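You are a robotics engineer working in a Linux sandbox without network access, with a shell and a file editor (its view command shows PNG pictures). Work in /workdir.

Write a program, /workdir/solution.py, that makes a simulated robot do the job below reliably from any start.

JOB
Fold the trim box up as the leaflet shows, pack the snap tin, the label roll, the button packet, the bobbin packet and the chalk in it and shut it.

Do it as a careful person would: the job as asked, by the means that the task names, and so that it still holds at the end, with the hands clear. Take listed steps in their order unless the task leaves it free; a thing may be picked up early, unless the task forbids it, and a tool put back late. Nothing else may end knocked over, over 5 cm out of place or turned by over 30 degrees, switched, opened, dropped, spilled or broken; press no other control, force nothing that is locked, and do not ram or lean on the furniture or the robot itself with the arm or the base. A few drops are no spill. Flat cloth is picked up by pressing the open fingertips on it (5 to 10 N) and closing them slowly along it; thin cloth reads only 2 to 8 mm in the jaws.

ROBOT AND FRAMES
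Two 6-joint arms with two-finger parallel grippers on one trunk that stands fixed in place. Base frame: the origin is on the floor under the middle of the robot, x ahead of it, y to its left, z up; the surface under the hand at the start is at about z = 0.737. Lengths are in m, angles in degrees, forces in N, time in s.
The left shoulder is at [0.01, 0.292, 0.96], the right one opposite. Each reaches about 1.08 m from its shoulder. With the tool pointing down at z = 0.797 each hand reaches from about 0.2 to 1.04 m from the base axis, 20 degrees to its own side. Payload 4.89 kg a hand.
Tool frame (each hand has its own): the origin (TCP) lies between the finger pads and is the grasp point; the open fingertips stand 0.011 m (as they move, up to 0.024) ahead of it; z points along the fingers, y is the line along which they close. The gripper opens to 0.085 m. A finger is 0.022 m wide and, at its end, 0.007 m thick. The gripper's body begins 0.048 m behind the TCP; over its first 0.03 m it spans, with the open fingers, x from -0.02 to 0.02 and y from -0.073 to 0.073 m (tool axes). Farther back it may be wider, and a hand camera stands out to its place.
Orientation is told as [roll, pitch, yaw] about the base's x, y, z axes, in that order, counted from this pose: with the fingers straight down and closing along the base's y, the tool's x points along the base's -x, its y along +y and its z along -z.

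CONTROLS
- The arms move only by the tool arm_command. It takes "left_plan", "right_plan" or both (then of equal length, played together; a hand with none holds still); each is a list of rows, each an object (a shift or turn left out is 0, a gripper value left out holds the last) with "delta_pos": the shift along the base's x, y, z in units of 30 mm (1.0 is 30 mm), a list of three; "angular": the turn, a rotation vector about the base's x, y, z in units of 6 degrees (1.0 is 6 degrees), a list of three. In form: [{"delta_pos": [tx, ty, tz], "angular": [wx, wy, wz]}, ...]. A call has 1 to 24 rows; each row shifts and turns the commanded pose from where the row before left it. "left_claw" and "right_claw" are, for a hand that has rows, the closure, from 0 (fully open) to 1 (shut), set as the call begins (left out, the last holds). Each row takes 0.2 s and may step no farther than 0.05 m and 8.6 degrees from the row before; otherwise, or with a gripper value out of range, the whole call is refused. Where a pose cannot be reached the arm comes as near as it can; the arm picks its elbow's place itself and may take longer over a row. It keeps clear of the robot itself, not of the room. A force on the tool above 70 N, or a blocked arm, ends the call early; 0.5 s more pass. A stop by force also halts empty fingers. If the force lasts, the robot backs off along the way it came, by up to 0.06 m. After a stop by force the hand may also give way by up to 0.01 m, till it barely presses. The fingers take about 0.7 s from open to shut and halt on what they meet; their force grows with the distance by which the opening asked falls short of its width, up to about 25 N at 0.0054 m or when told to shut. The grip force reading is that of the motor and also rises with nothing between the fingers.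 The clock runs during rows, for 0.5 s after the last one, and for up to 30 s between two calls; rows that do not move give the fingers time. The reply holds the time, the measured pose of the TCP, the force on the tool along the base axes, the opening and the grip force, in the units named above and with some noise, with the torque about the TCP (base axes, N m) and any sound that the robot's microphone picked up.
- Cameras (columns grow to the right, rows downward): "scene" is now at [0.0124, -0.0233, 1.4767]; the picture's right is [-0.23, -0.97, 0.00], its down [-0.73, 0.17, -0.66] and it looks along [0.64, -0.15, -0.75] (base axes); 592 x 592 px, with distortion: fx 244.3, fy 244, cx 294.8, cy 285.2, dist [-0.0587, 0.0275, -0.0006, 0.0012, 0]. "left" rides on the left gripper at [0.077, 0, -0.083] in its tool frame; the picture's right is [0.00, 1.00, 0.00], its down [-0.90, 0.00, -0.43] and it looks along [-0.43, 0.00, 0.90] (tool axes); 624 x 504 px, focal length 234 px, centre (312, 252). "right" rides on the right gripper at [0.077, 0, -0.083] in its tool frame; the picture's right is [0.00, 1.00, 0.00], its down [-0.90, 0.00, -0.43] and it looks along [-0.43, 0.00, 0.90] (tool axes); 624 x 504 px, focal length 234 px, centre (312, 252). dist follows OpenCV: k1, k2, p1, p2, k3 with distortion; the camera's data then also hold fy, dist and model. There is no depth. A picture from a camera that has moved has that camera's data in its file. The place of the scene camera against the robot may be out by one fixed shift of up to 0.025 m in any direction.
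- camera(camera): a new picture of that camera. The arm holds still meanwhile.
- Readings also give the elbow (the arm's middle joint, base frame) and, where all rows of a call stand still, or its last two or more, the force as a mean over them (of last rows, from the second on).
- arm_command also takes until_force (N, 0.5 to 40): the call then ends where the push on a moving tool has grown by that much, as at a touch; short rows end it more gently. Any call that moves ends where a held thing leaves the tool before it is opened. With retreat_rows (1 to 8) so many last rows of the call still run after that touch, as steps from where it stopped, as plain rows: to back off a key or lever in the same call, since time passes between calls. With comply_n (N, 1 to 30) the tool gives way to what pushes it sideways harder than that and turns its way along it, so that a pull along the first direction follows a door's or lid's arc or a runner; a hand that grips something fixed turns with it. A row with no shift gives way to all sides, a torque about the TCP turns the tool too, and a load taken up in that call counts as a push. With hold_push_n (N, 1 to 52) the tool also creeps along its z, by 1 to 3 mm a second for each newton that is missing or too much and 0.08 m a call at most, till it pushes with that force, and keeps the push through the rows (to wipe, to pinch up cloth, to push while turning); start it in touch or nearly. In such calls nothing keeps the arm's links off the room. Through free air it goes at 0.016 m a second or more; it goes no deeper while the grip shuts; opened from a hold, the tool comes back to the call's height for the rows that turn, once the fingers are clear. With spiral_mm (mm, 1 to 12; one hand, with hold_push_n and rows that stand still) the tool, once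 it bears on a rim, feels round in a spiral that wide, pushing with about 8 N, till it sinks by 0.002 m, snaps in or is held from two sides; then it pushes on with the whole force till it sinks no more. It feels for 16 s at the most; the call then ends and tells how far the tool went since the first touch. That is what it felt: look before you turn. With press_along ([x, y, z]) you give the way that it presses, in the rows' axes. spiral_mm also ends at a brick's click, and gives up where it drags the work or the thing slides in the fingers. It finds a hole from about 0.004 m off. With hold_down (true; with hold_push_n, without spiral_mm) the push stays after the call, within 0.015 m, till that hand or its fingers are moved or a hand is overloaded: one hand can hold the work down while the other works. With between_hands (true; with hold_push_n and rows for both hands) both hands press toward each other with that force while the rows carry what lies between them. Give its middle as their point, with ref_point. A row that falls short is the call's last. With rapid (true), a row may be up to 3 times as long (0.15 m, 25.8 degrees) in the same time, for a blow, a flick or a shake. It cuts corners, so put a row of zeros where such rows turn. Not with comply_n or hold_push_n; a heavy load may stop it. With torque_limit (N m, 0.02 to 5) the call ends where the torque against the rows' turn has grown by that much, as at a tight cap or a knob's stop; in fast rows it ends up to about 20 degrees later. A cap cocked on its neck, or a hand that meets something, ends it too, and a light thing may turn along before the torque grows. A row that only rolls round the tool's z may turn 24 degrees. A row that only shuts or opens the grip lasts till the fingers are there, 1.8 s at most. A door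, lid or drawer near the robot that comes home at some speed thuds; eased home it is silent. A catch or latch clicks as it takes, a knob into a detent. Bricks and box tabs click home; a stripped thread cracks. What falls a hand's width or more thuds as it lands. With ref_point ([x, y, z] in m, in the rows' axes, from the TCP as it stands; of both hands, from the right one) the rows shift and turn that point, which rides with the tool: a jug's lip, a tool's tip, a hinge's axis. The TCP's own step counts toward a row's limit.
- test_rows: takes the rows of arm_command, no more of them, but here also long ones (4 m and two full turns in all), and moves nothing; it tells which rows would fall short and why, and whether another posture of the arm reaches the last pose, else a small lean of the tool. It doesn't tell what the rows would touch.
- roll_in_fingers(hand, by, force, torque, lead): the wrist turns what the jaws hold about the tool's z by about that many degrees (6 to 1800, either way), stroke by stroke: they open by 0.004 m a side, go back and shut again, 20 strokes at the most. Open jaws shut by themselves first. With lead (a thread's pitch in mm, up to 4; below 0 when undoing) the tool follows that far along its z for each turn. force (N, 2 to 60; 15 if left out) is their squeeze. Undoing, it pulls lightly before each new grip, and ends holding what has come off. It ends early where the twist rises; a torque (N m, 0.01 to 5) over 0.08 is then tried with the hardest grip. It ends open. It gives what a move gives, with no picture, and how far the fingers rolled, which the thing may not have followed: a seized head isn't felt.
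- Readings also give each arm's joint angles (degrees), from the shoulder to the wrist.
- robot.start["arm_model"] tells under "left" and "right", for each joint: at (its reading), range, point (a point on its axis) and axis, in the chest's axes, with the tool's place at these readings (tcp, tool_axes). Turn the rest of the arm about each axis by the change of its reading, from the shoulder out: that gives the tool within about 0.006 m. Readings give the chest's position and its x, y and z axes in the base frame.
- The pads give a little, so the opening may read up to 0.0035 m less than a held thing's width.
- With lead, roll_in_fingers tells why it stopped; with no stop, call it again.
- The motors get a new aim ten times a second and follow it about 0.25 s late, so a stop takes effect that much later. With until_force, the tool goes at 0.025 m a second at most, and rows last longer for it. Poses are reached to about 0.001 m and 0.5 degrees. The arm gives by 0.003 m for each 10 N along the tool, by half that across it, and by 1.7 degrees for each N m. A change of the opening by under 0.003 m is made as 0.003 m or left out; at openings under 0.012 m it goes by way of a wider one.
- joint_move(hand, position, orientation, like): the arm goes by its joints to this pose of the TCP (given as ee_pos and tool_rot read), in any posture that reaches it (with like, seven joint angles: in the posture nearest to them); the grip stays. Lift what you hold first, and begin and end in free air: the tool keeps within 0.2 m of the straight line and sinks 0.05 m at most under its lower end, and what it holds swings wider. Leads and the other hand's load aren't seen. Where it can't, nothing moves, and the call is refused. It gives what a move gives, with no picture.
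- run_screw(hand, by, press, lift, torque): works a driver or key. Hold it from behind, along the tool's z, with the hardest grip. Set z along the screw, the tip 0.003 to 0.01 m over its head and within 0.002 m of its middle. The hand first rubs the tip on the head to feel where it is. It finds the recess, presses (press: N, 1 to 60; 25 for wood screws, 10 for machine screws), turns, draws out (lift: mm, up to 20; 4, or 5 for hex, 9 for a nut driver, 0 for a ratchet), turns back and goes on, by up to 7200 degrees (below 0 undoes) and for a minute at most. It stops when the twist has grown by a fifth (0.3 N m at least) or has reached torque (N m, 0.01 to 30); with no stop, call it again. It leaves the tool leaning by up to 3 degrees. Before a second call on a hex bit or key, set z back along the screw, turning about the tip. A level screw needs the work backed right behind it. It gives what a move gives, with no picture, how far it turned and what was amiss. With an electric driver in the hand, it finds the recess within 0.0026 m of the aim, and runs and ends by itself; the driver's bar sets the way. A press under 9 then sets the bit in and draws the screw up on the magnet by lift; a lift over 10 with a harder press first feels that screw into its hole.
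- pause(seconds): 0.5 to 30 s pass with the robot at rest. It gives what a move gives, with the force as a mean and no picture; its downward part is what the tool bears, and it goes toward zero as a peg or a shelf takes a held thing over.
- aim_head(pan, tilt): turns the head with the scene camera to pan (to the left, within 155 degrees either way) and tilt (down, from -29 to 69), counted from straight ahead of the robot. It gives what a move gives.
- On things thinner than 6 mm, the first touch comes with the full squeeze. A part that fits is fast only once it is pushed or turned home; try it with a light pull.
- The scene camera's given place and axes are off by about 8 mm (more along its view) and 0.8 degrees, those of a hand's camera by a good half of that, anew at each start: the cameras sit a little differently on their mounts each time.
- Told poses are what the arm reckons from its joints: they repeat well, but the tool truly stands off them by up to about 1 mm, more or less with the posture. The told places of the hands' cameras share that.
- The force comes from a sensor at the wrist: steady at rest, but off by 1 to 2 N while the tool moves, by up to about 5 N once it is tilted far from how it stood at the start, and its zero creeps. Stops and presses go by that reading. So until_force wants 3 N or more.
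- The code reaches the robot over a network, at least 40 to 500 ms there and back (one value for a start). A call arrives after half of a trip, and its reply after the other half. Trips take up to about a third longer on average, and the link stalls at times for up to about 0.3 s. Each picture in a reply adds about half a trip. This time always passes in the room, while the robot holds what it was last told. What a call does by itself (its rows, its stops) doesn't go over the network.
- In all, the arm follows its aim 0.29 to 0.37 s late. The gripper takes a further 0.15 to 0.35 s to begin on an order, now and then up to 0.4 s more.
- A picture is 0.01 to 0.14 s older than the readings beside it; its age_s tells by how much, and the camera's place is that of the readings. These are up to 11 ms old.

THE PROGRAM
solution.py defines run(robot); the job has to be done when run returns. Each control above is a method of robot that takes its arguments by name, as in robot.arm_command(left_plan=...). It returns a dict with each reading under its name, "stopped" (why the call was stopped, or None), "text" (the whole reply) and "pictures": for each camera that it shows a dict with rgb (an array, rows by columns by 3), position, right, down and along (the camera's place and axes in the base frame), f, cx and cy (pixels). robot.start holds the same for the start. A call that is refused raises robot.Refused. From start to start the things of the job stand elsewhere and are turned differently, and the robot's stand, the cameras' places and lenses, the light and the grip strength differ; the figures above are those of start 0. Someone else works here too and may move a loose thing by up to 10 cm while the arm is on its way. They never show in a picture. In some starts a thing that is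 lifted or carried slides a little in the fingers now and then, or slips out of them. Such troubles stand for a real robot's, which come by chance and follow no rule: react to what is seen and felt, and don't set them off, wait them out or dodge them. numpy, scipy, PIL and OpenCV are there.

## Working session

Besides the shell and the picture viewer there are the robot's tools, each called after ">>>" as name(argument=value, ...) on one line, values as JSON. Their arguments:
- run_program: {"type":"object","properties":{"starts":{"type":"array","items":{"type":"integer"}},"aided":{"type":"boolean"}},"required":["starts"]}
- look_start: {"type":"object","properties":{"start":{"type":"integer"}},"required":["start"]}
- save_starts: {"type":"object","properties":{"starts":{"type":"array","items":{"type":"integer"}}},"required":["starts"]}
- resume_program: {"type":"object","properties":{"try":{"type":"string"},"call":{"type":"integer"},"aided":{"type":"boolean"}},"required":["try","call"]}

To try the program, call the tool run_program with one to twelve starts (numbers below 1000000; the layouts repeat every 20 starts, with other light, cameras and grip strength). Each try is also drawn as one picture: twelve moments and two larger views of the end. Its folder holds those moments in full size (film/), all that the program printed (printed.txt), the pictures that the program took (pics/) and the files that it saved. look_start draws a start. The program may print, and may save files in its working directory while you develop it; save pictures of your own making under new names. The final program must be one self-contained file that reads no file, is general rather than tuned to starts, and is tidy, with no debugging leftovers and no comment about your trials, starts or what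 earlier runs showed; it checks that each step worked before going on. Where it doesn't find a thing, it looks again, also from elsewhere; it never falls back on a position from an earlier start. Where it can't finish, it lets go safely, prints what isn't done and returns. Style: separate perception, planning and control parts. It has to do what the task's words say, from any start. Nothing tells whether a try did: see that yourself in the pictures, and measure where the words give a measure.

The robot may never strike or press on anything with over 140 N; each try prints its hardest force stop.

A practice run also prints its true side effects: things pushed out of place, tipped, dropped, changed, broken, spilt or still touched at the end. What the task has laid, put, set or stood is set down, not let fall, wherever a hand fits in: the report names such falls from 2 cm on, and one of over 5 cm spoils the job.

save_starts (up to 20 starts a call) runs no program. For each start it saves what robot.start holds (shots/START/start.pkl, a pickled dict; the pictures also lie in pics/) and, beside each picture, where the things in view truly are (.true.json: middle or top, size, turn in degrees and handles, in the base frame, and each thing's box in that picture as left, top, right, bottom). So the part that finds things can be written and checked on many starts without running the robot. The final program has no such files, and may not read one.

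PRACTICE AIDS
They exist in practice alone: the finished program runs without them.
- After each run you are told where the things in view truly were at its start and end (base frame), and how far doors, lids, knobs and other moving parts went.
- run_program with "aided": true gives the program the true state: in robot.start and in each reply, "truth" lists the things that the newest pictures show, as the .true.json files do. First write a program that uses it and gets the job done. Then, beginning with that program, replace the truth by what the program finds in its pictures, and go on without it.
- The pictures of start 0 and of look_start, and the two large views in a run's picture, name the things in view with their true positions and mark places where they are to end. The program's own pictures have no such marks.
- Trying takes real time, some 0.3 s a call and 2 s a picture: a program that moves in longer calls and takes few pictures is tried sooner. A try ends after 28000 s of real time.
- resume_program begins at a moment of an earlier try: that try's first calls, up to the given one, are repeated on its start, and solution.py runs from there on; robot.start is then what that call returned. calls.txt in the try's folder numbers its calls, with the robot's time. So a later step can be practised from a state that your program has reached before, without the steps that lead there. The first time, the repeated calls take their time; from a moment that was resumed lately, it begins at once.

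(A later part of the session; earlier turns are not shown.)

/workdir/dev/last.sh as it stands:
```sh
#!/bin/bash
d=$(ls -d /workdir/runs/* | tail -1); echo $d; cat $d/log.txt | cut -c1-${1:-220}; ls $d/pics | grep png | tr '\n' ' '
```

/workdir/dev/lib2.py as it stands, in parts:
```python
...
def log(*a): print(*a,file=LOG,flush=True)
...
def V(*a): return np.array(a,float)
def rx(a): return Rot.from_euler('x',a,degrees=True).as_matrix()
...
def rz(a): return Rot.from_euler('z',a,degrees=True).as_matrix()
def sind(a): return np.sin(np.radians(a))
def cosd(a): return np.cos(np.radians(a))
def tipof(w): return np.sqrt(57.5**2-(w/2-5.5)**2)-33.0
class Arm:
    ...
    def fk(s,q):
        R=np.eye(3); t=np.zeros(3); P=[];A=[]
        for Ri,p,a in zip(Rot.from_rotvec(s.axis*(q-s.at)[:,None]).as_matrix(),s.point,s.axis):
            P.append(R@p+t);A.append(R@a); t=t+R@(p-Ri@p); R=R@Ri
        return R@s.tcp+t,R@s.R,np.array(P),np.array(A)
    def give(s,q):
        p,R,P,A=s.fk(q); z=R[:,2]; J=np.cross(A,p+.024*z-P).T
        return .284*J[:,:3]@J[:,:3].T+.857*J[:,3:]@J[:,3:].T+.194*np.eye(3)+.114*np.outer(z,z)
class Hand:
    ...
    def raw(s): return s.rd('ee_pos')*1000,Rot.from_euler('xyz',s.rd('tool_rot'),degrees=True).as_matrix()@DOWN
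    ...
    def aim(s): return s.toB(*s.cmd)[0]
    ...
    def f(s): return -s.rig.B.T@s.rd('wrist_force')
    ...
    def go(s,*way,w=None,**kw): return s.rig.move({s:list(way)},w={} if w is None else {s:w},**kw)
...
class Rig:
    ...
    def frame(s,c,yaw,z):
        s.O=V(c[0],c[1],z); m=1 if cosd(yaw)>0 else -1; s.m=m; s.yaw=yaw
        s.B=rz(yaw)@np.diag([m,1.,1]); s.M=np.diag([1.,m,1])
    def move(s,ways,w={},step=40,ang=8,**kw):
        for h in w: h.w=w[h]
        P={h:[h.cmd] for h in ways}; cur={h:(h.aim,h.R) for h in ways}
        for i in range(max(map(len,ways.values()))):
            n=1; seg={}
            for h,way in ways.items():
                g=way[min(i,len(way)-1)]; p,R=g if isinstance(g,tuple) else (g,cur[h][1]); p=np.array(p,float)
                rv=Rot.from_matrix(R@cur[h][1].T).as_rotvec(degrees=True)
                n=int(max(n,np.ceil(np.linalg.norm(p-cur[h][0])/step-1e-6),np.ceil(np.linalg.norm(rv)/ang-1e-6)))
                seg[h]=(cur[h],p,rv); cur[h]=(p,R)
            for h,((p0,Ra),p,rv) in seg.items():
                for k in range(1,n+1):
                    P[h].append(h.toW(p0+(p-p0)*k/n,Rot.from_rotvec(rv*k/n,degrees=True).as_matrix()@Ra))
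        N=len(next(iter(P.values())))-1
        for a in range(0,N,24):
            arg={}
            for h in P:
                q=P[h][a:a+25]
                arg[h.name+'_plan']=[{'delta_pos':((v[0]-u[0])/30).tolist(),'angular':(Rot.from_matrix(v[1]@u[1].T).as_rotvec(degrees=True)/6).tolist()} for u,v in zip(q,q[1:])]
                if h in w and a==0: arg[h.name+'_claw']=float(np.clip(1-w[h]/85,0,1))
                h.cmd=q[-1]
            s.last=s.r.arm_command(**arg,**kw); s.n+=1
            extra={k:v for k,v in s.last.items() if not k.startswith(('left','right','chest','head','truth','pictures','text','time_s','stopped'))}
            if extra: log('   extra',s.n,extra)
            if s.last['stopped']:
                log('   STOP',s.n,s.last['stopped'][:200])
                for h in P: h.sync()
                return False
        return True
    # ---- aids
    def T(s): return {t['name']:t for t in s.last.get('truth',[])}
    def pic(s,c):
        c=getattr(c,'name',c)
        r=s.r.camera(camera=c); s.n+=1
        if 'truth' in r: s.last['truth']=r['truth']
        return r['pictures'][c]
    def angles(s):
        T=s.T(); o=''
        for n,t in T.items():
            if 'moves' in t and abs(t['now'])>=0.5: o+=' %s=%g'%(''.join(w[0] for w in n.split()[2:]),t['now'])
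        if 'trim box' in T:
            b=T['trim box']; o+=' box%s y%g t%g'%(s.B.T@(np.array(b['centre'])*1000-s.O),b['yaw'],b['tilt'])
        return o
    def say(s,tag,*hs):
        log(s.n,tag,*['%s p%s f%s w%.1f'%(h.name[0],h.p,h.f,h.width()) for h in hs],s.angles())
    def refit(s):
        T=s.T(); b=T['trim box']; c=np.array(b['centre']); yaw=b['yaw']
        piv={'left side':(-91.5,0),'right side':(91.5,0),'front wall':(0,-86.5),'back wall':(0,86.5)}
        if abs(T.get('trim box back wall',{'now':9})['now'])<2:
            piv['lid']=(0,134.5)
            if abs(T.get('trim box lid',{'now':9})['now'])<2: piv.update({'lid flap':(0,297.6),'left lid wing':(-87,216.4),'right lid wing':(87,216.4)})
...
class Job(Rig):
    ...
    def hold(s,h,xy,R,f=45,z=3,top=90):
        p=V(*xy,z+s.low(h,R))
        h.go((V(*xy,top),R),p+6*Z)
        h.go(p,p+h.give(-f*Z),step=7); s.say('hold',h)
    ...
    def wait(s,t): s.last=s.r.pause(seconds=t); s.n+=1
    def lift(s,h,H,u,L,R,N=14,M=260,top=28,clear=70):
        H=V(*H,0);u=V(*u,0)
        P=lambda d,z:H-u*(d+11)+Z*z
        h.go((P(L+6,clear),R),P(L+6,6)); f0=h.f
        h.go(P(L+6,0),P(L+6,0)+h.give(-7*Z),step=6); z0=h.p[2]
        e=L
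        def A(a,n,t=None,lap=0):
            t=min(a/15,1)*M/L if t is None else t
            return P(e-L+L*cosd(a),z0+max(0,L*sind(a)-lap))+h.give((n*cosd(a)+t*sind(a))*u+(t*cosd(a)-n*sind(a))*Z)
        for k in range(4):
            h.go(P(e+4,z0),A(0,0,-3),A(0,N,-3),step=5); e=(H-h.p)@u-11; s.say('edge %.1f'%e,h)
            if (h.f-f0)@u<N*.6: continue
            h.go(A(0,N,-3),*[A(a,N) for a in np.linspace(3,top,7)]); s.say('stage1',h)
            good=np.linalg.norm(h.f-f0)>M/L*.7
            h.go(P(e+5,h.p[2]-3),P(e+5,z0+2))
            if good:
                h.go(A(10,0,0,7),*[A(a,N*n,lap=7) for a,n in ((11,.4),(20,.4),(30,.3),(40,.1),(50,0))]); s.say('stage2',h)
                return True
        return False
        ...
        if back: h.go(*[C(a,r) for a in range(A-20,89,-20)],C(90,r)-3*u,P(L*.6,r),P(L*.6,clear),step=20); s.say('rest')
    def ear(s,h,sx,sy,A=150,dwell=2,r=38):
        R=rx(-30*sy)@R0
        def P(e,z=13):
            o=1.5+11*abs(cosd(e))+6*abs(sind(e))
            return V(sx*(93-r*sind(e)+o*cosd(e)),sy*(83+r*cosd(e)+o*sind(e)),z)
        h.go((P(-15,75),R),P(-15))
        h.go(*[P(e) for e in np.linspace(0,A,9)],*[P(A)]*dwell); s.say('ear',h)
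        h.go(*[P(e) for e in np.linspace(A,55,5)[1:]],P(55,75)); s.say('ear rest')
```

>>> run_program(starts=[19], aided=true)

```text
start 19: the program ran to its end; ended at 75 s after 41 calls; force stops 1, the hardest at 85 N; side effects: kit box inner is still touched; picture: runs/021_start19/film.png
truly, at the start (base frame, m): trim box middle [0.625, -0.13, 0.751], turned -2.0 degrees; snap tin middle [0.608, -0.37, 0.759], turned 141.0 degrees; trim box inside top [0.625, -0.128, 0.753], turned -2.0 degrees; label roll middle [0.634, 0.273, 0.76], turned 129.0 degrees; button packet middle [0.475, -0.363, 0.76], turned -119.0 degrees; bobbin packet middle [0.776, -0.394, 0.76], turned 1.0 degrees; chalk middle [0.928, 0.217, 0.758], turned -156.0 degrees; trim box left lid wing middle [0.527, 0.093, 0.751], turned to 0.0 degrees (shut 90.0, open 0.0); trim box lid middle [0.632, 0.086, 0.751], turned to 0.0 degrees (shut 90.0, open 0.0); trim box lid flap middle [0.635, 0.187, 0.751], turned to 0.0 degrees (shut 90.0, open 0.0); trim box left back ear middle [0.513, -0.016, 0.751], turned to 0.0 degrees (shut 90.0, open 0.0); trim box back wall middle [0.629, -0.019, 0.751], turned to -0.0 degrees (shut 90.0, open 0.0); trim box right lid wing middle [0.738, 0.086, 0.751], turned to 0.0 degrees (shut 90.0, open 0.0); trim box left front ear middle [0.506, -0.239, 0.751], turned to -0.0 degrees (shut 90.0, open 0.0); trim box inner wall middle [0.62, -0.295, 0.751], turned to 0.0 degrees (shut 90.0, open 0.0); trim box wall top middle [0.621, -0.268, 0.751], turned to -0.0 degrees (shut 90.0, open 0.0)
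truly, at the end (base frame, m): trim box middle [0.626, -0.125, 0.751], turned -3.0 degrees; snap tin middle [0.608, -0.37, 0.759], turned 141.0 degrees; trim box inside top [0.626, -0.123, 0.753], turned -3.0 degrees; label roll middle [0.634, 0.273, 0.76], turned 129.0 degrees; button packet middle [0.475, -0.363, 0.76], turned -119.0 degrees; bobbin packet middle [0.776, -0.394, 0.76], turned 1.0 degrees; chalk middle [0.928, 0.217, 0.758], turned -156.0 degrees; trim box inner wall middle [0.616, -0.289, 0.751], turned to -0.0 degrees (shut 90.0, open 0.0); trim box wall top middle [0.618, -0.263, 0.751], turned to -0.0 degrees (shut 90.0, open 0.0); trim box back wall middle [0.632, -0.014, 0.751], turned to -0.0 degrees (shut 90.0, open 0.0); trim box front wall middle [0.619, -0.235, 0.751], turned to 0.0 degrees (shut 90.0, open 0.0); trim box right side middle [0.741, -0.131, 0.751], turned to -0.0 degrees (shut 90.0, open 0.0); trim box right back ear middle [0.748, -0.021, 0.751], turned to 0.0 degrees (shut 90.0, open 0.0); trim box left front ear middle [0.504, -0.23, 0.751], turned to 0.0 degrees (shut 90.0, open 0.0); trim box right front ear middle [0.735, -0.244, 0.751], turned to 0.0 degrees (shut 90.0, open 0.0); trim box left side middle [0.511, -0.118, 0.751], turned to 0.0 degrees (shut 90.0, open 0.0)
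truly, parts that move: trim box left lid wing turns from 90 (shut) to 0 (open) degrees: 0 at the start, 0 to 0 on the way, 0 at the end; trim box lid turns from 90 (shut) to 0 (open) degrees: 0 at the start, 0 to 0 on the way, 0 at the end; trim box lid flap turns from 90 (shut) to 0 (open) degrees: 0 at the start, 0 to 0 on the way, 0 at the end; trim box left back ear turns from 90 (shut) to 0 (open) degrees: 0 at the start, 0 to 0 on the way, 0 at the end; trim box back wall turns from 90 (shut) to 0 (open) degrees: -0 at the start, -0 to -0 on the way, -0 at the end; trim box right lid wing turns from 90 (shut) to 0 (open) degrees: 0 at the start, 0 to 0 on the way, 0 at the end; trim box left front ear turns from 90 (shut) to 0 (open) degrees: -0 at the start, -0 to -0 on the way, 0 at the end; trim box inner wall turns from 90 (shut) to 0 (open) degrees: 0 at the start, 0 to 0 on the way, -0 at the end
```

```bash
cd /workdir && dev/last.sh 130
```

```text
/workdir/runs/021_start19
frame 625.1 -129.7 -1.85 z 749.8
4 hold l p[ 0.1 45.   7.5] f[ -2.7  -1.6 -42.8] w0.0  box[-0.  -0.4  1.2] y-2 t0
frame 625.3 -130.1 -1.77 z 749.8
8 edge 47.9 r p[-150.4   15.2   -0.4] f[11.9 -0.6 -1.8] w0.0  box[-0.3  0.1  1.2] y-2 t0
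9 stage1 r p[-139.4   15.    23.1] f[ 0.3 -0.2  0.4] w0.0  box[0.7 0.1 1.2] y-2 t0
11 edge 47.6 r p[-150.1   15.7   -0.5] f[11.6 -0.5 -1.9] w0.0  box[0.7 0.1 1.2] y-2 t0
12 stage1 r p[-138.9   15.    23.3] f[ 0.1 -0.1  0.4] w0.0  box[0.7 0.1 1.2] y-2 t0
14 edge 47.2 r p[-149.7   15.1    0. ] f[11.6 -1.  -1.4] w0.0  box[0.7 0.1 1.2] y-2 t0
15 stage1 r p[-138.8   15.5   23.4] f[ 0.3 -0.3  0.3] w0.0  box[0.7 0.1 1.2] y-2 t0
17 edge 47.2 r p[-149.7   15.2    0.4] f[11.7 -0.9 -1.6] w0.0  box[0.7 0.1 1.2] y-2 t0
18 stage1 r p[-138.8   15.4   24.1] f[ 0.  -0.5  0.4] w0.0  box[0.7 0.1 1.2] y-2 t0
frame 626.0 -130.3 -1.58 z 749.8
   extra 20 {'stops so far': '1, the hardest at 85 N'}
   STOP 20 stopped in row 7 (left hand): the force on the tool passed its limit at 85 N (the readings are from after the stop) (ha
   extra 21 {'stops so far': '1, the hardest at 85 N'}
   extra 22 {'stops so far': '1, the hardest at 85 N'}
   extra 23 {'stops so far': '1, the hardest at 85 N'}
23 edge 41.8 r p[144.3  13.6   2.8] f[-3.  -0.2 -6.5] w0.0  box[17.9  0.8  1.2] y-2 t0
   extra 24 {'stops so far': '1, the hardest at 85 N'}
24 edge 35.4 r p[137.9  13.6   2.9] f[-2.9 -0.3 -7.1] w0.0  box[11.9  1.6  1.2] y-2 t0
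   extra 25 {'stops so far': '1, the hardest at 85 N'}
25 edge 29.0 r p[131.5  13.9   2.8] f[-3.  -0.4 -7.7] w0.0  box[6.9 2.5 1.2] y-3 t0
   extra 26 {'stops so far': '1, the hardest at 85 N'}
26 edge 22.2 r p[124.7  13.9   3. ] f[-3.2 -0.1 -7. ] w0.0  box[0.9 3.3 1.2] y-3 t0
   extra 27 {'stops so far': '1, the hardest at 85 N'}
frame 626.1 -127.7 -3.28 z 749.8
   extra 28 {'stops so far': '1, the hardest at 85 N'}
   extra 29 {'stops so far': '1, the hardest at 85 N'}
29 ear r p[ 57.8 -58.6  13.1] f[ 1.1  0.5 -1.5] w0.0  box[-0.  -0.3  1.2] y-3 t0
   extra 30 {'stops so far': '1, the hardest at 85 N'}
30 ear rest  box[-0.  -0.3  1.2] y-3 t0
   extra 31 {'stops so far': '1, the hardest at 85 N'}
   extra 32 {'stops so far': '1, the hardest at 85 N'}
32 ear r p[-65.8 -58.8  13.1] f[ 0.8  0.4 -1.3] w0.0  box[-0.  -0.3  1.2] y-3 t0
   extra 33 {'stops so far': '1, the hardest at 85 N'}
33 ear rest  box[-0.  -0.3  1.2] y-3 t0
   extra 34 {'stops so far': '1, the hardest at 85 N'}
35 end r p[  -3.3 -151.8  100.2] f[ 0.4 -0.7  0. ] w0.0 l p[30.3 44.9 12.3] f[-0.7 -0.4  0.3] w0.0  box[-0.  -0.3  1.2] y-3 t0
frame 626.1 -127.7 -3.28 z 749.8
   extra 36 {'stops so far': '1, the hardest at 85 N'}
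   extra 37 {'stops so far': '1, the hardest at 85 N'}
   extra 38 {'stops so far': '1, the hardest at 85 N'}
38 edge 99.0 r p[  -3.8 -196.5   -0.3] f[ 0.2  1.7 -2.5] w0.0  box[-0.1  1.7  1.2] y-3 t0
   extra 39 {'stops so far': '1, the hardest at 85 N'}
39 edge 98.6 r p[  -3.8 -196.1   -0.3] f[ 0.4  1.3 -2.8] w0.0  box[-0.2  2.7  1.2] y-3 t0
   extra 40 {'stops so far': '1, the hardest at 85 N'}
40 edge 98.4 r p[  -3.6 -195.9   -0.2] f[-0.8  1.5 -2.2] w0.0  box[-0.2  2.7  1.2] y-3 t0
   extra 41 {'stops so far': '1, the hardest at 85 N'}
41 edge 98.3 r p[  -3.6 -195.8   -0.2] f[-0.1  1.4 -2.1] w0.0  box[-0.2  2.7  1.2] y-3 t0
000_left.png 000_right.png 000_scene.png 001_scene.png 006_right.png 046_right.png 
```

```bash
cd /workdir
python3 - <<'E'
t=open('dev/lib2.py').read()
a=t.index("    def lift("); b=t.index("    def ear(")
t=t[:a]+'''    def lift(s,h,H,u,L,R,N=14,M=260,top=30,clear=70):
        H=V(*H,0);u=V(*u,0)
        R=Rot.from_rotvec(3.5*np.cross(u,Z),degrees=True).as_matrix()@R
        o=-42.5*R[:,1]*np.sign(R[:,1]@u); s.o=o
        P=lambda d,z:H-u*d+Z*z-o
        h.go((P(L+5,clear),R),P(L+5,6),w=85); f0=h.f
        h.go(P(L+5,0),P(L+5,0)+h.give(-6*Z),step=6); z0=(h.p+o)[2]
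        e=L
        def A(a,n,t=None,lap=0):
            t=min(a/15,1)*M/L if t is None else t
            return P(e-L+L*cosd(a),z0+max(0,L*sind(a)-lap))+h.give((n*cosd(a)+t*sind(a))*u+(t*cosd(a)-n*sind(a))*Z)
        for k in range(4):
            h.go(P(e+4,z0),A(0,0,-2),A(0,N,-2),step=5); e=(H-h.p-o)@u; s.say('edge %.1f'%e,h)
            if (h.f-f0)@u<N*.6: continue
            h.go(A(0,N,-2),*[A(a,N) for a in np.linspace(3,top,7)]); s.say('stage1',h)
            good=np.linalg.norm(h.f-f0)>M/L*.7
            back=[P(e+4,(h.p+o)[2]-5),P(e+4,z0+2)]
            if good:
                h.go(*back,A(10,0,0,7),*[A(a,N*n,lap=7) for a,n in ((11,.4),(20,.4),(30,.3),(40,.1),(50,0)) if L*sind(a)<45]); s.say('stage2',h)
                return True
            h.go(*back)
        raise SystemExit
    def over(s,h,H,u,L,A,clear=70,back=True,dwell=0,M=220):
        H=V(*H,0);u=V(*u,0)
        P=lambda d,z:H-u*d+Z*z-s.o
        C=lambda a,r,t=0:P(r*cosd(a)+1.5*sind(a),1.5+r*sind(a)-1.5*cosd(a))+h.give(t*(sind(a)*u+cosd(a)*Z))
        r=L-9
        way=[P(L*.3,r)]+[C(a,r,220/r) for a in range(90,A,15)]+[C(A,r,M/r)]
        h.go(*way,step=12); s.say('over',h)
        if dwell: s.wait(dwell); s.say('held',h)
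        if back: h.go(*[C(a,r) for a in range(A-20,89,-20)],C(90,r)-3*u,P(L*.5,r),P(L*.5,clear),step=20); s.say('rest')
'''+t[b:]
t=t.replace("'time_s','stopped'))}","'time_s','stop'))}")
t=t.replace('''        N=len(next(iter(P.values())))-1
''','''        N=len(next(iter(P.values())))-1
        g=[s.gap(*[(h,P[h][i] if h in P else h.raw()) for h in (s.left,s.right)]) for i in range(N+1)]
        if min(g)<12: log('   NEAR',s.n,'row',np.argmin(g),'of',N,'%.0f'%min(g))
''')
t=t.replace('''    # ---- aids
''','''    # ---- aids
    def gap(s,*hands):
        S=[]
        for h,(p,R) in hands:
            t=tipof(h.w); y=h.w/2
            L=[(x,sg*(y+4),t-d,6) for sg in(-1,1) for x in(-6,6) for d in (5,15)]+[(0,sg*a,d,r) for sg in(-1,1) for a,d,r in((y+10,t-30,13),(y+16,t-48,18),(y*.6+32,-45,19),(y*.3+46,-64,19))]
            L+=[(0,0,-d,39) for d in (80,100,120,140,170,200)]+[(0,0,-240,45),(0,0,-265,42),(78,0,-95,21),(55,0,-115,12),(-40,0,-100,21),(-40,0,-115,21)]
            L=np.array(L,float); C=np.c_[p+L[:,:3]@R.T,L[:,3]]
            q,err=h.arm.ik(p/1000,R,h.q()); _,_,J,_=h.arm.fk(q); J=J*1000
            if err>.003: log('   UNREACH',s.n,h.name,'%.3f'%err,np.degrees(q))
            for a,b,r,n in ((J[3],J[4],44,4),(J[2],J[3],45,8),(J[4],p-242*R[:,2],42,3)): C=np.r_[C,np.c_[np.linspace(a,b,n),np.full(n,r)]]
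            S.append(C)
        return (np.linalg.norm(S[0][:,None,:3]-S[1][None,:,:3],axis=2)-S[0][:,3:]-S[1][:,3]).min()
''')
t=t.replace('''    def give(s,q):''','''    def ik(s,p,R,q):
        for i in range(40):
            p0,Ra,P,A=s.fk(q); e=np.r_[p-p0,.3*Rot.from_matrix(R@Ra.T).as_rotvec()]
            if np.linalg.norm(e)<1e-4: break
            J=np.r_[np.cross(A,p0-P).T,.3*A.T]; d=J.T@np.linalg.solve(J@J.T+1e-4*np.eye(6),e)
            q=np.clip(q+d/max(1,np.abs(d).max()/.4),s.range[:,0],s.range[:,1])
        return q,np.linalg.norm(e)
    def give(s,q):''')
open('dev/lib2.py','w').write(t)
E
cat > dev/e8.py <<'E'
def run(robot):
    b=Job(robot); b.pic('scene'); b.refit(); F,K=b.F,b.K
    RK=rx(-30)@rz(-90)@R0; RF=rz(90)@R0
    b.move({K:[(V(0,120,170),RK)],F:[(V(-100,-80,170),RF)]},w={K:0})
    b.hold(K,(0,45),RK)
    b.pic(F)
    for sg in (-1,1):
        b.refit()
        if b.lift(F,(sg*91.5,-30),(-sg,0),48,RF,N=14): b.over(F,(sg*91.5,-30),(-sg,0),48,144,dwell=8,M=380)
    F.go(V(130,-120,90),w=0); b.refit()
    for sg in (1,-1): b.ear(F,sg,-1)
    F.go((V(0,-150,100),R0)); b.pic(F); b.say('end',F,K)
    b.refit()
    b.lift(F,(0,-86.5),(0,1),99.5,R0,N=9,top=26,clear=85,) 
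E
cat dev/lib2.py dev/e8.py > solution.py
```

```text
(no output)
```

>>> run_program(starts=[19], aided=true)

```text
start 19: the program ran to its end; ended at 100 s after 48 calls; force stops 0; side effects: kit box is still touched; picture: runs/022_start19/film.png
truly, at the start (base frame, m): trim box middle [0.625, -0.13, 0.751], turned -2.0 degrees; snap tin middle [0.608, -0.37, 0.759], turned 141.0 degrees; trim box inside top [0.625, -0.128, 0.753], turned -2.0 degrees; label roll middle [0.634, 0.273, 0.76], turned 129.0 degrees; button packet middle [0.475, -0.363, 0.76], turned -119.0 degrees; bobbin packet middle [0.776, -0.394, 0.76], turned 1.0 degrees; chalk middle [0.928, 0.217, 0.758], turned -156.0 degrees; trim box left lid wing middle [0.527, 0.093, 0.751], turned to 0.0 degrees (shut 90.0, open 0.0); trim box lid middle [0.632, 0.086, 0.751], turned to 0.0 degrees (shut 90.0, open 0.0); trim box lid flap middle [0.635, 0.187, 0.751], turned to 0.0 degrees (shut 90.0, open 0.0); trim box left back ear middle [0.513, -0.016, 0.751], turned to 0.0 degrees (shut 90.0, open 0.0); trim box back wall middle [0.629, -0.019, 0.751], turned to -0.0 degrees (shut 90.0, open 0.0); trim box right lid wing middle [0.738, 0.086, 0.751], turned to 0.0 degrees (shut 90.0, open 0.0); trim box left front ear middle [0.506, -0.239, 0.751], turned to -0.0 degrees (shut 90.0, open 0.0); trim box inner wall middle [0.62, -0.295, 0.751], turned to 0.0 degrees (shut 90.0, open 0.0); trim box wall top middle [0.621, -0.268, 0.751], turned to -0.0 degrees (shut 90.0, open 0.0)
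truly, at the end (base frame, m): trim box middle [0.625, -0.129, 0.751], turned -2.0 degrees; snap tin middle [0.608, -0.37, 0.759], turned 141.0 degrees; trim box inside top [0.625, -0.128, 0.753], turned -2.0 degrees; label roll middle [0.634, 0.273, 0.76], turned 129.0 degrees; button packet middle [0.475, -0.363, 0.76], turned -119.0 degrees; bobbin packet middle [0.776, -0.394, 0.76], turned 1.0 degrees; chalk middle [0.928, 0.217, 0.758], turned -156.0 degrees; trim box wall top middle [0.62, -0.268, 0.751], turned to -0.4 degrees (shut 90.0, open 0.0); trim box inner wall middle [0.619, -0.294, 0.751], turned to -0.4 degrees (shut 90.0, open 0.0); trim box front wall middle [0.621, -0.24, 0.751], turned to 0.4 degrees (shut 90.0, open 0.0); trim box back wall middle [0.628, -0.019, 0.751], turned to 0.2 degrees (shut 90.0, open 0.0); trim box right front ear middle [0.69, -0.222, 0.78], turned to 76.0 degrees (shut 90.0, open 0.0); trim box left front ear middle [0.553, -0.217, 0.78], turned to 75.9 degrees (shut 90.0, open 0.0); trim box left back ear middle [0.532, -0.016, 0.775], turned to -0.4 degrees (shut 90.0, open 0.0); trim box right back ear middle [0.725, -0.023, 0.774], turned to -0.5 degrees (shut 90.0, open 0.0); trim box left side middle [0.529, -0.126, 0.775], turned to 79.6 degrees (shut 90.0, open 0.0)
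truly, parts that move: trim box left lid wing turns from 90 (shut) to 0 (open) degrees: 0 at the start, 0 to 0 on the way, 0 at the end; trim box lid turns from 90 (shut) to 0 (open) degrees: 0 at the start, -0.1 to 0 on the way, -0.1 at the end; trim box lid flap turns from 90 (shut) to 0 (open) degrees: 0 at the start, 0 to 0 on the way, 0 at the end; trim box left back ear turns from 90 (shut) to 0 (open) degrees: 0 at the start, -11.1 to 0 on the way, -0.4 at the end; trim box back wall turns from 90 (shut) to 0 (open) degrees: -0 at the start, -0 to 0.2 on the way, 0.2 at the end; trim box right lid wing turns from 90 (shut) to 0 (open) degrees: 0 at the start, 0 to 0 on the way, 0 at the end; trim box left front ear turns from 90 (shut) to 0 (open) degrees: -0 at the start, -11.1 to 147.2 on the way, 75.9 at the end; trim box inner wall turns from 90 (shut) to 0 (open) degrees: 0 at the start, -0.4 to 0 on the way, -0.4 at the end
```

```bash
cd /workdir && dev/last.sh 130
```

```text
/workdir/runs/022_start19
frame 625.1 -129.7 -1.85 z 749.8
4 hold l p[ 0.1 44.4  7.6] f[ -2.2   0.7 -42.3] w0.0  box[-0.  -0.4  1.2] y-2 t0
frame 625.3 -130.1 -1.73 z 749.8
8 edge 47.4 r p[-96.5 -30.6   2.5] f[ 7.7 -1.   0.5] w85.1  box[-0.3  0.   1.2] y-2 t0
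9 edge 47.1 r p[-96.2 -30.5   2.4] f[10.7  0.4  0.3] w85.6  ls=0.6 box[-0.3  0.   1.2] y-2 t0
10 stage1 r p[-85.3 -30.5  28.1] f[-0.1 -0.2  0.1] w85.1  ls=5.6 box[0.7 0.1 1.2] y-2 t0
12 edge 46.2 r p[-95.3 -29.9   2.2] f[10.7 -0.7 -1.2] w85.1  ls=5.2 box[0.7 0.1 1.2] y-2 t0
13 stage1 r p[-86.5 -30.3  26.2] f[ 8.7 -0.7  0.3] w85.6  ls=36 box[0.7 0.1 1.2] y-1 t0
14 stage2 r p[-77.8 -29.8  33.1] f[ 4.  -1.1  2.4] w85.1  ls=51.7 box[0.7 0.1 1.2] y-1 t0
15 over r p[-18.4 -30.   29.5] f[ 5.5  1.1 -8.4] w85.6  ls=138.3 lbe=-6 lfe=-6.1 box[0.7 0.1 1.2] y-1 t0
16 held r p[-17.8 -30.   28.7] f[ 3.4  0.1 -7.3] w85.6  ls=139.9 lbe=-11.1 lfe=-11.1 box[0.7 0.1 1.2] y-1 t0
17 rest  ls=82.6 box[0.7 0.1 1.2] y-1 t0
frame 626.2 -129.7 -1.26 z 749.8
20 edge 47.0 r p[ 96.1 -29.7   2. ] f[-11.1   0.2  -1. ] w85.6  ls=82.6 box[-0.2 -0.3  1.2] y-1 t0
21 stage1 r p[ 87.9 -30.1  25.2] f[-11.7   1.7  -0.6] w85.6  rs=28.5 ls=82.5 box[-1.2 -0.3  1.2] y-2 t0
22 stage2 r p[ 79.5 -29.7  34. ] f[-6.2  0.5  0.7] w85.1  rs=47.7 ls=82.5 box[-2.2 -0.3  1.2] y-2 t0
23 over r p[ 18.  -29.4  29.3] f[-2.7 -0.9 -8.7] w85.6  rs=137.5 rbe=-4.9 rfe=-4.9 ls=82.5 box[-2.2 -0.3  1.2] y-2 t0
24 held r p[ 17.6 -29.5  28.5] f[-2.  -0.6 -7.3] w85.6  rs=139.2 rbe=-9.8 rfe=-9.8 ls=82.5 box[-2.2 -0.3  1.2] y-2 t0
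25 rest  rs=82.2 rbe=-0.5 ls=82.5 box[-2.2 -0.3  1.2] y-2 t0
frame 624.5 -129.7 -1.83 z 749.8
28 ear r p[ 61.5 -56.4  14. ] f[ 1.8  0.2 -1.5] w0.0  rfe=146.9 rs=78.8 ls=82.5 rbe=-0.5 box[-0.4 -0.3  1.2] y-2 t0
29 ear rest  rfe=76 ls=82.5 rbe=-0.5 rs=78.5 box[-0.4 -0.3  1.2] y-2 t0
31 ear r p[-61.9 -56.7  14. ] f[ 0.3  0.6 -1.5] w0.0  lfe=147.2 ls=79.7 rbe=-0.5 rs=78.5 box[-0.4 -0.3  1.2] y-2 t0
32 ear rest  lfe=75.9 rbe=-0.5 ls=79.6 rs=78.5 box[ 0.6 -0.2  1.2] y-2 t0
34 end r p[   0.3 -149.8  100.8] f[-0.1 -0.6  0.4] w0.0 l p[ 0.  44.8  7.3] f[  0.6  -1.5 -43.1] w0.0  rbe=-0.5 ls=79.6 rs=78.5 rf
frame 624.6 -129.8 -1.77 z 749.8
37 edge 100.1 r p[  -0.  -144.2    2.3] f[-0.1 11.2 -0.7] w85.6  rfe=76 lfe=75.9 rbe=-0.5 ls=79.6 box[ 0.4 -0.2  1.2] y-2 t0
38 stage1 r p[  -0.5 -130.5   46.6] f[ 0.1 -0.3  0.3] w85.1  wt=-0.5 lfe=75.9 rfe=76 rbe=-0.5 ls=79.6 box[ 0.4 -0.2  1.2] y-2 t0
40 edge 100.0 r p[  -0.2 -144.1    2.2] f[-0.4 11.  -1. ] w85.6  rfe=76 lfe=75.9 rbe=-0.5 ls=79.6 box[ 0.4 -0.2  1.2] y-2 t0
41 stage1 r p[  -0.7 -130.6   46.2] f[0.1 0.  0.2] w85.1  lfe=75.9 rfe=76 rbe=-0.5 ls=79.6 box[ 0.4 -0.2  1.2] y-2 t0
43 edge 99.9 r p[  -0.4 -144.     1.9] f[-0.9 11.2 -0.5] w85.6  lfe=75.9 rfe=76 rbe=-0.5 ls=79.6 box[ 0.4 -0.2  1.2] y-2 t0
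44 stage1 r p[  -1.2 -129.9   46.5] f[ 0.1 -0.1  0.1] w85.1  lfe=75.9 rfe=76 rbe=-0.5 ls=79.6 box[0.4 0.8 1.2] y-2 t0
46 edge 99.8 r p[  -0.5 -143.9    2.2] f[-0.3  8.4 -0.9] w85.6  lfe=75.9 rfe=76 rbe=-0.5 ls=79.6 box[0.4 0.8 1.2] y-2 t0
47 stage1 r p[  -1.2 -130.4   46.3] f[-0.   0.2 -0.1] w85.1  lfe=75.9 rfe=76 rbe=-0.5 ls=79.6 box[0.4 0.8 1.2] y-2 t0
000_left.png 000_right.png 000_scene.png 001_scene.png 006_right.png 045_right.png 
```

```bash
cd /workdir && cat > dev/e9.py <<'E'
def run(robot):
    b=Job(robot); b.frame((625,-130),-2,749.4); b.pic('right'); b.refit(); F,K=b.F,b.K
    h=F
    def trial(name,R,off,N,tops,fine):
        L=99.5;M=260;H=V(0,-86.5,0);u=Y; o=R@V(*off)
        P=lambda d,z:H-u*d+Z*z-o
        h.go((P(L+6,40),R),P(L+6,6)); f0=h.f
        h.go(P(L+6,0),P(L+6,0)+h.give(-7*Z),step=6); z0=(h.p+o)[2]; log('z0',z0)
        e=L
        def A(a,n,t=None,lap=0):
            t=min(a/15,1)*M/L if t is None else t
            return P(e-L+L*cosd(a),z0+max(0,L*sind(a)-lap))+h.give((n*cosd(a)+t*sind(a))*u+(t*cosd(a)-n*sind(a))*Z)
        def st():
            T=b.T(); a=np.array([T['trim box '+n]['now'] for n in ('front wall','wall top','inner wall')]); c=np.cumsum(a); th=c[2]; f=h.f-f0
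            return 'th=%s N=%.1f T=%.1f dz=%.1f dy=%.1f|'%(a,f@u*cosd(th)-f[2]*sind(th),f@u*sind(th)+f[2]*cosd(th),(h.p+o)[2]-z0-V(48,7,44.5)@sind(c),(H-h.p-o)@u-V(48,7,44.5)@cosd(c))
        for top in tops:
            h.go(P(e+4,z0),A(0,0,-3),A(0,N,-3),step=5); e=(H-h.p-o)@u; log(name,N,top,st())
            if fine:
                for a in range(2,top+1,2):
                    h.go(A(a,N)); log('  ',a,st())
                    if np.linalg.norm(h.f-f0)<1.5: break
            else:
                h.go(A(0,N,-3),*[A(a,N) for a in np.linspace(0,top,int(top/4)+2)[1:]]); log('  ',st())
            h.go(P(e+6,h.p[2]+o[2]),P(e+6,z0+3))
    trial('pad',rx(3.5)@R0,(0,-42.5,0),10,[4,8,12],False)
    trial('pad',rx(3.5)@R0,(0,-42.5,0),10,[26],True)
E
cat dev/lib2.py dev/e9.py > solution.py
```

```text
(no output)
```

>>> resume_program(try="runs/022_start19", call=35, aided=true)

```text
start 19: the program ran to its end; ended at 111 s after 29 calls; force stops 0; side effects: kit box is still touched; picture: runs/023_start19/film.png
truly, at the start (base frame, m): trim box middle [0.625, -0.13, 0.751], turned -2.0 degrees; snap tin middle [0.608, -0.37, 0.759], turned 141.0 degrees; trim box inside top [0.625, -0.128, 0.753], turned -2.0 degrees; label roll middle [0.634, 0.273, 0.76], turned 129.0 degrees; button packet middle [0.475, -0.363, 0.76], turned -119.0 degrees; bobbin packet middle [0.776, -0.394, 0.76], turned 1.0 degrees; chalk middle [0.928, 0.217, 0.758], turned -156.0 degrees; trim box left lid wing middle [0.527, 0.093, 0.751], turned to 0.0 degrees (shut 90.0, open 0.0); trim box lid middle [0.632, 0.086, 0.751], turned to 0.0 degrees (shut 90.0, open 0.0); trim box lid flap middle [0.635, 0.187, 0.751], turned to 0.0 degrees (shut 90.0,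 open 0.0); trim box left back ear middle [0.513, -0.016, 0.751], turned to 0.0 degrees (shut 90.0, open 0.0); trim box back wall middle [0.629, -0.019, 0.751], turned to -0.0 degrees (shut 90.0, open 0.0); trim box right lid wing middle [0.738, 0.086, 0.751], turned to 0.0 degrees (shut 90.0, open 0.0); trim box left front ear middle [0.506, -0.239, 0.751], turned to -0.0 degrees (shut 90.0, open 0.0); trim box inner wall middle [0.62, -0.295, 0.751], turned to 0.0 degrees (shut 90.0, open 0.0); trim box wall top middle [0.621, -0.268, 0.751], turned to -0.0 degrees (shut 90.0, open 0.0)
truly, at the end (base frame, m): trim box middle [0.625, -0.129, 0.751], turned -2.0 degrees; snap tin middle [0.608, -0.37, 0.759], turned 141.0 degrees; trim box inside top [0.625, -0.127, 0.753], turned -2.0 degrees; label roll middle [0.634, 0.273, 0.76], turned 129.0 degrees; button packet middle [0.475, -0.363, 0.76], turned -119.0 degrees; bobbin packet middle [0.776, -0.394, 0.76], turned 1.0 degrees; chalk middle [0.928, 0.217, 0.758], turned -156.0 degrees; trim box inner wall middle [0.619, -0.294, 0.751], turned to -0.3 degrees (shut 90.0, open 0.0); trim box wall top middle [0.62, -0.267, 0.752], turned to -0.5 degrees (shut 90.0, open 0.0); trim box front wall middle [0.621, -0.24, 0.751], turned to 0.5 degrees (shut 90.0, open 0.0); trim box back wall middle [0.629, -0.018, 0.751], turned to 0.1 degrees (shut 90.0, open 0.0); trim box right front ear middle [0.69, -0.222, 0.78], turned to 76.0 degrees (shut 90.0, open 0.0); trim box left front ear middle [0.554, -0.217, 0.78], turned to 75.9 degrees (shut 90.0, open 0.0); trim box left back ear middle [0.533, -0.016, 0.775], turned to -0.4 degrees (shut 90.0, open 0.0); trim box right back ear middle [0.725, -0.022, 0.774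], turned to -0.5 degrees (shut 90.0, open 0.0); trim box left side middle [0.529, -0.126, 0.775], turned to 79.6 degrees (shut 90.0, open 0.0)
truly, parts that move: trim box left lid wing turns from 90 (shut) to 0 (open) degrees: 0 at the start, 0 to 0 on the way, 0 at the end; trim box lid turns from 90 (shut) to 0 (open) degrees: 0 at the start, -0.1 to 0 on the way, -0.1 at the end; trim box lid flap turns from 90 (shut) to 0 (open) degrees: 0 at the start, 0 to 0 on the way, 0 at the end; trim box left back ear turns from 90 (shut) to 0 (open) degrees: 0 at the start, -11.1 to 0 on the way, -0.4 at the end; trim box back wall turns from 90 (shut) to 0 (open) degrees: -0 at the start, -0 to 0.1 on the way, 0.1 at the end; trim box right lid wing turns from 90 (shut) to 0 (open) degrees: 0 at the start, 0 to 0 on the way, 0 at the end; trim box left front ear turns from 90 (shut) to 0 (open) degrees: -0 at the start, -11.1 to 147.2 on the way, 75.9 at the end; trim box inner wall turns from 90 (shut) to 0 (open) degrees: 0 at the start, -0.3 to 9.4 on the way, -0.3 at the end
```

```bash
cd /workdir && dev/last.sh 150
```

```text
/workdir/runs/023_start19
frame 624.6 -129.7 -1.66 z 749.4
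z0 -0.552616721217885
pad 10 4 th=[-0. -0.  0.] N=11.8 T=-3.4 dz=0.5 dy=0.9|
   th=[2.  1.8 1.5] N=8.2 T=1.0 dz=0.7 dy=0.8|
pad 10 8 th=[0.9 1.3 1.4] N=7.6 T=-3.2 dz=-3.4 dy=0.6|
   th=[5.8 4.4 3.8] N=7.9 T=2.0 dz=-3.3 dy=0.7|
pad 10 12 th=[0.  0.8 0.9] N=10.1 T=-3.1 dz=-1.2 dy=0.5|
   th=[6.8 6.2 5.5] N=7.7 T=2.2 dz=-0.8 dy=0.8|
z0 -0.45261672121786223
pad 10 26 th=[-0.   0.4  0.6] N=9.7 T=-2.9 dz=-0.5 dy=0.5|
   2 th=[1.5 0.6 0.6] N=9.1 T=1.1 dz=-0.3 dy=0.4|
   4 th=[2.4 1.8 1.5] N=8.9 T=1.4 dz=-0.2 dy=0.3|
   6 th=[3.4 3.  2.6] N=7.9 T=1.8 dz=-0.4 dy=0.3|
   8 th=[4.3 4.  3.6] N=8.0 T=1.9 dz=0.0 dy=0.3|
   10 th=[5.4 5.  4.5] N=7.2 T=1.9 dz=-0.1 dy=0.2|
   12 th=[6.5 6.  5.4] N=7.1 T=2.1 dz=-0.1 dy=0.4|
   14 th=[7.9 6.9 6.2] N=6.3 T=2.5 dz=0.1 dy=0.4|
   16 th=[8.5 7.9 7.1] N=6.5 T=2.9 dz=0.2 dy=0.1|
   18 th=[9.7 8.7 7.8] N=5.6 T=2.8 dz=0.7 dy=0.1|
   20 th=[10.9  9.4  8.4] N=5.8 T=2.7 dz=0.7 dy=0.2|
   22 th=[12.6  9.8  8.8] N=4.4 T=3.0 dz=1.0 dy=-0.1|
   24 th=[13.1 10.4  9.4] N=4.1 T=3.1 dz=1.7 dy=-0.6|
   26 th=[ 0.5 -0.5 -0.3] N=0.1 T=0.5 dz=42.3 dy=-12.8|
048_right.png 
```

```bash
cd /workdir && python3 - <<'E'
t=open('dev/lib2.py').read()
t=t.replace("def lift(s,h,H,u,L,R,N=14,M=260,top=30,clear=70):","def lift(s,h,H,u,L,R,N=14,M=260,top=30,clear=70,bow=0,two=True):")
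t=t.replace("return P(e-L+L*cosd(a),z0+max(0,L*sind(a)-lap))+h.give","r=L*cosd(bow*a)\n            return P(e-L+r*cosd(a),z0+max(0,r*sind(a)-lap))+h.give")
t=t.replace("h.go(A(0,N,-2),*[A(a,N) for a in np.linspace(3,top,7)])","h.go(*[A(a,N) for a in np.linspace(0,top,14)])")
t=t.replace("            if good:\n","            if good and not two: h.go(back[0]); return True\n            if good:\n")
open('dev/lib2.py','w').write(t)
E
cat > dev/e10.py <<'E'
def run(robot):
    b=Job(robot); b.frame((625,-130),-2,749.4); b.pic('right'); b.refit(); F,K=b.F,b.K
    RF=rz(90)@R0
    b.lift(F,(0,-86.5),(0,1),99.5,R0,N=10,top=26,clear=40,bow=.45,two=False)
    F.go(V(0,-205,60),(V(0,-205,30),RF),V(0,-205,1.2),w=0,ang=8); b.say('ready',F)
    def C(th,ps,r,lap=0,f=(0,0)):
        return V(0,-86.5-48*cosd(th)-r*cosd(ps)-1.5*sind(ps)-11,max(1.2,1.5+48*sind(th)+r*sind(ps)-1.5*cosd(ps)-lap))+F.give((0,*f))
    F.go(C(1,3,51.5,5,(7,0)),C(1,3,51.5,5,(7,0)),C(7,18,51.5,4,(8,0)),C(12,32,51.5,4,(11,-2)),C(10,50,51,4,(9,-3)),step=6); b.say('A1',F)
    F.go(C(6,70,50,4,(6,-3)),C(4,90,43,0,(6,-3)),step=8); b.say('A2',F)
    for th,ps in ((25,110),(45,130),(65,148),(80,160),(86,170)):
        F.go(C(th,ps,42,0,(5*sind(ps),5*cosd(ps))),step=8); b.say('B %d %d'%(th,ps),F)
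    b.pic(F)
    F.go(C(86,180,42,0,(0,-6))); b.say('flat',F)
    y=F.aim[1]
    for z in (45,38,28,18):
        F.go(V(0,y,z),step=5); b.say('down',F)
        if z in(38,18): b.pic(F)
    for y in (-62,-66,-69,-72):
        F.go(V(0,y,16),step=5); b.say('in',F)
    b.pic(F)
    F.go(V(0,-58,16)); b.say('off',F); b.pic(F)
E
cat dev/lib2.py dev/e10.py > solution.py
```

```text
(no output)
```

>>> resume_program(try="runs/022_start19", call=35, aided=true)

```text
start 19: the program ran to its end; ended at 119 s after 29 calls; force stops 6, the hardest at 79 N; side effects: kit box is still touched; kit box inner is still touched; picture: runs/024_start19/film.png
truly, at the start (base frame, m): trim box middle [0.625, -0.13, 0.751], turned -2.0 degrees; snap tin middle [0.608, -0.37, 0.759], turned 141.0 degrees; trim box inside top [0.625, -0.128, 0.753], turned -2.0 degrees; label roll middle [0.634, 0.273, 0.76], turned 129.0 degrees; button packet middle [0.475, -0.363, 0.76], turned -119.0 degrees; bobbin packet middle [0.776, -0.394, 0.76], turned 1.0 degrees; chalk middle [0.928, 0.217, 0.758], turned -156.0 degrees; trim box left lid wing middle [0.527, 0.093, 0.751], turned to 0.0 degrees (shut 90.0, open 0.0); trim box lid middle [0.632, 0.086, 0.751], turned to 0.0 degrees (shut 90.0, open 0.0); trim box lid flap middle [0.635, 0.187, 0.751], turned to 0.0 degrees (shut 90.0, open 0.0); trim box left back ear middle [0.513, -0.016, 0.751], turned to 0.0 degrees (shut 90.0, open 0.0); trim box back wall middle [0.629, -0.019, 0.751], turned to -0.0 degrees (shut 90.0, open 0.0); trim box right lid wing middle [0.738, 0.086, 0.751], turned to 0.0 degrees (shut 90.0, open 0.0); trim box left front ear middle [0.506, -0.239, 0.751], turned to -0.0 degrees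 (shut 90.0, open 0.0); trim box inner wall middle [0.62, -0.295, 0.751], turned to 0.0 degrees (shut 90.0, open 0.0); trim box wall top middle [0.621, -0.268, 0.751], turned to -0.0 degrees (shut 90.0, open 0.0)
truly, at the end (base frame, m): trim box middle [0.629, -0.13, 0.751], turned -2.0 degrees; snap tin middle [0.608, -0.371, 0.759], turned 141.0 degrees; trim box inside top [0.629, -0.129, 0.753], turned -2.0 degrees; label roll middle [0.634, 0.273, 0.76], turned 129.0 degrees; button packet middle [0.475, -0.363, 0.76], turned -119.0 degrees; bobbin packet middle [0.776, -0.394, 0.76], turned 1.0 degrees; chalk middle [0.928, 0.217, 0.758], turned -156.0 degrees; trim box inner wall middle [0.626, -0.19, 0.795], turned to 7.1 degrees (shut 90.0, open 0.0); trim box wall top middle [0.625, -0.216, 0.799], turned to 95.8 degrees (shut 90.0, open 0.0); trim box front wall middle [0.625, -0.218, 0.775], turned to 86.4 degrees (shut 90.0, open 0.0); trim box back wall middle [0.633, -0.02, 0.751], turned to 0.0 degrees (shut 90.0, open 0.0); trim box left front ear middle [0.563, -0.211, 0.775], turned to 89.4 degrees (shut 90.0, open 0.0); trim box left back ear middle [0.541, -0.017, 0.775], turned to -0.4 degrees (shut 90.0, open 0.0); trim box left side middle [0.537, -0.127, 0.775], turned to 89.7 degrees (shut 90.0, open 0.0); trim box right back ear middle [0.724, -0.024, 0.775], turned to -0.5 degrees (shut 90.0, open 0.0); trim box right side middle [0.72, -0.134, 0.775], turned to 90.6 degrees (shut 90.0, open 0.0)
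truly, parts that move: trim box left lid wing turns from 90 (shut) to 0 (open) degrees: 0 at the start, 0 to 0 on the way, 0 at the end; trim box lid turns from 90 (shut) to 0 (open) degrees: 0 at the start, 0 to 0 on the way, 0 at the end; trim box lid flap turns from 90 (shut) to 0 (open) degrees: 0 at the start, 0 to 0 on the way, 0 at the end; trim box left back ear turns from 90 (shut) to 0 (open) degrees: 0 at the start, -0.4 to 0 on the way, -0.4 at the end; trim box back wall turns from 90 (shut) to 0 (open) degrees: -0 at the start, -0 to 0.1 on the way, 0 at the end; trim box right lid wing turns from 90 (shut) to 0 (open) degrees: 0 at the start, 0 to 0 on the way, 0 at the end; trim box left front ear turns from 90 (shut) to 0 (open) degrees: -0 at the start, -0 to 116.3 on the way, 89.4 at the end; trim box inner wall turns from 90 (shut) to 0 (open) degrees: 0 at the start, 0 to 14.8 on the way, 7.1 at the end
```

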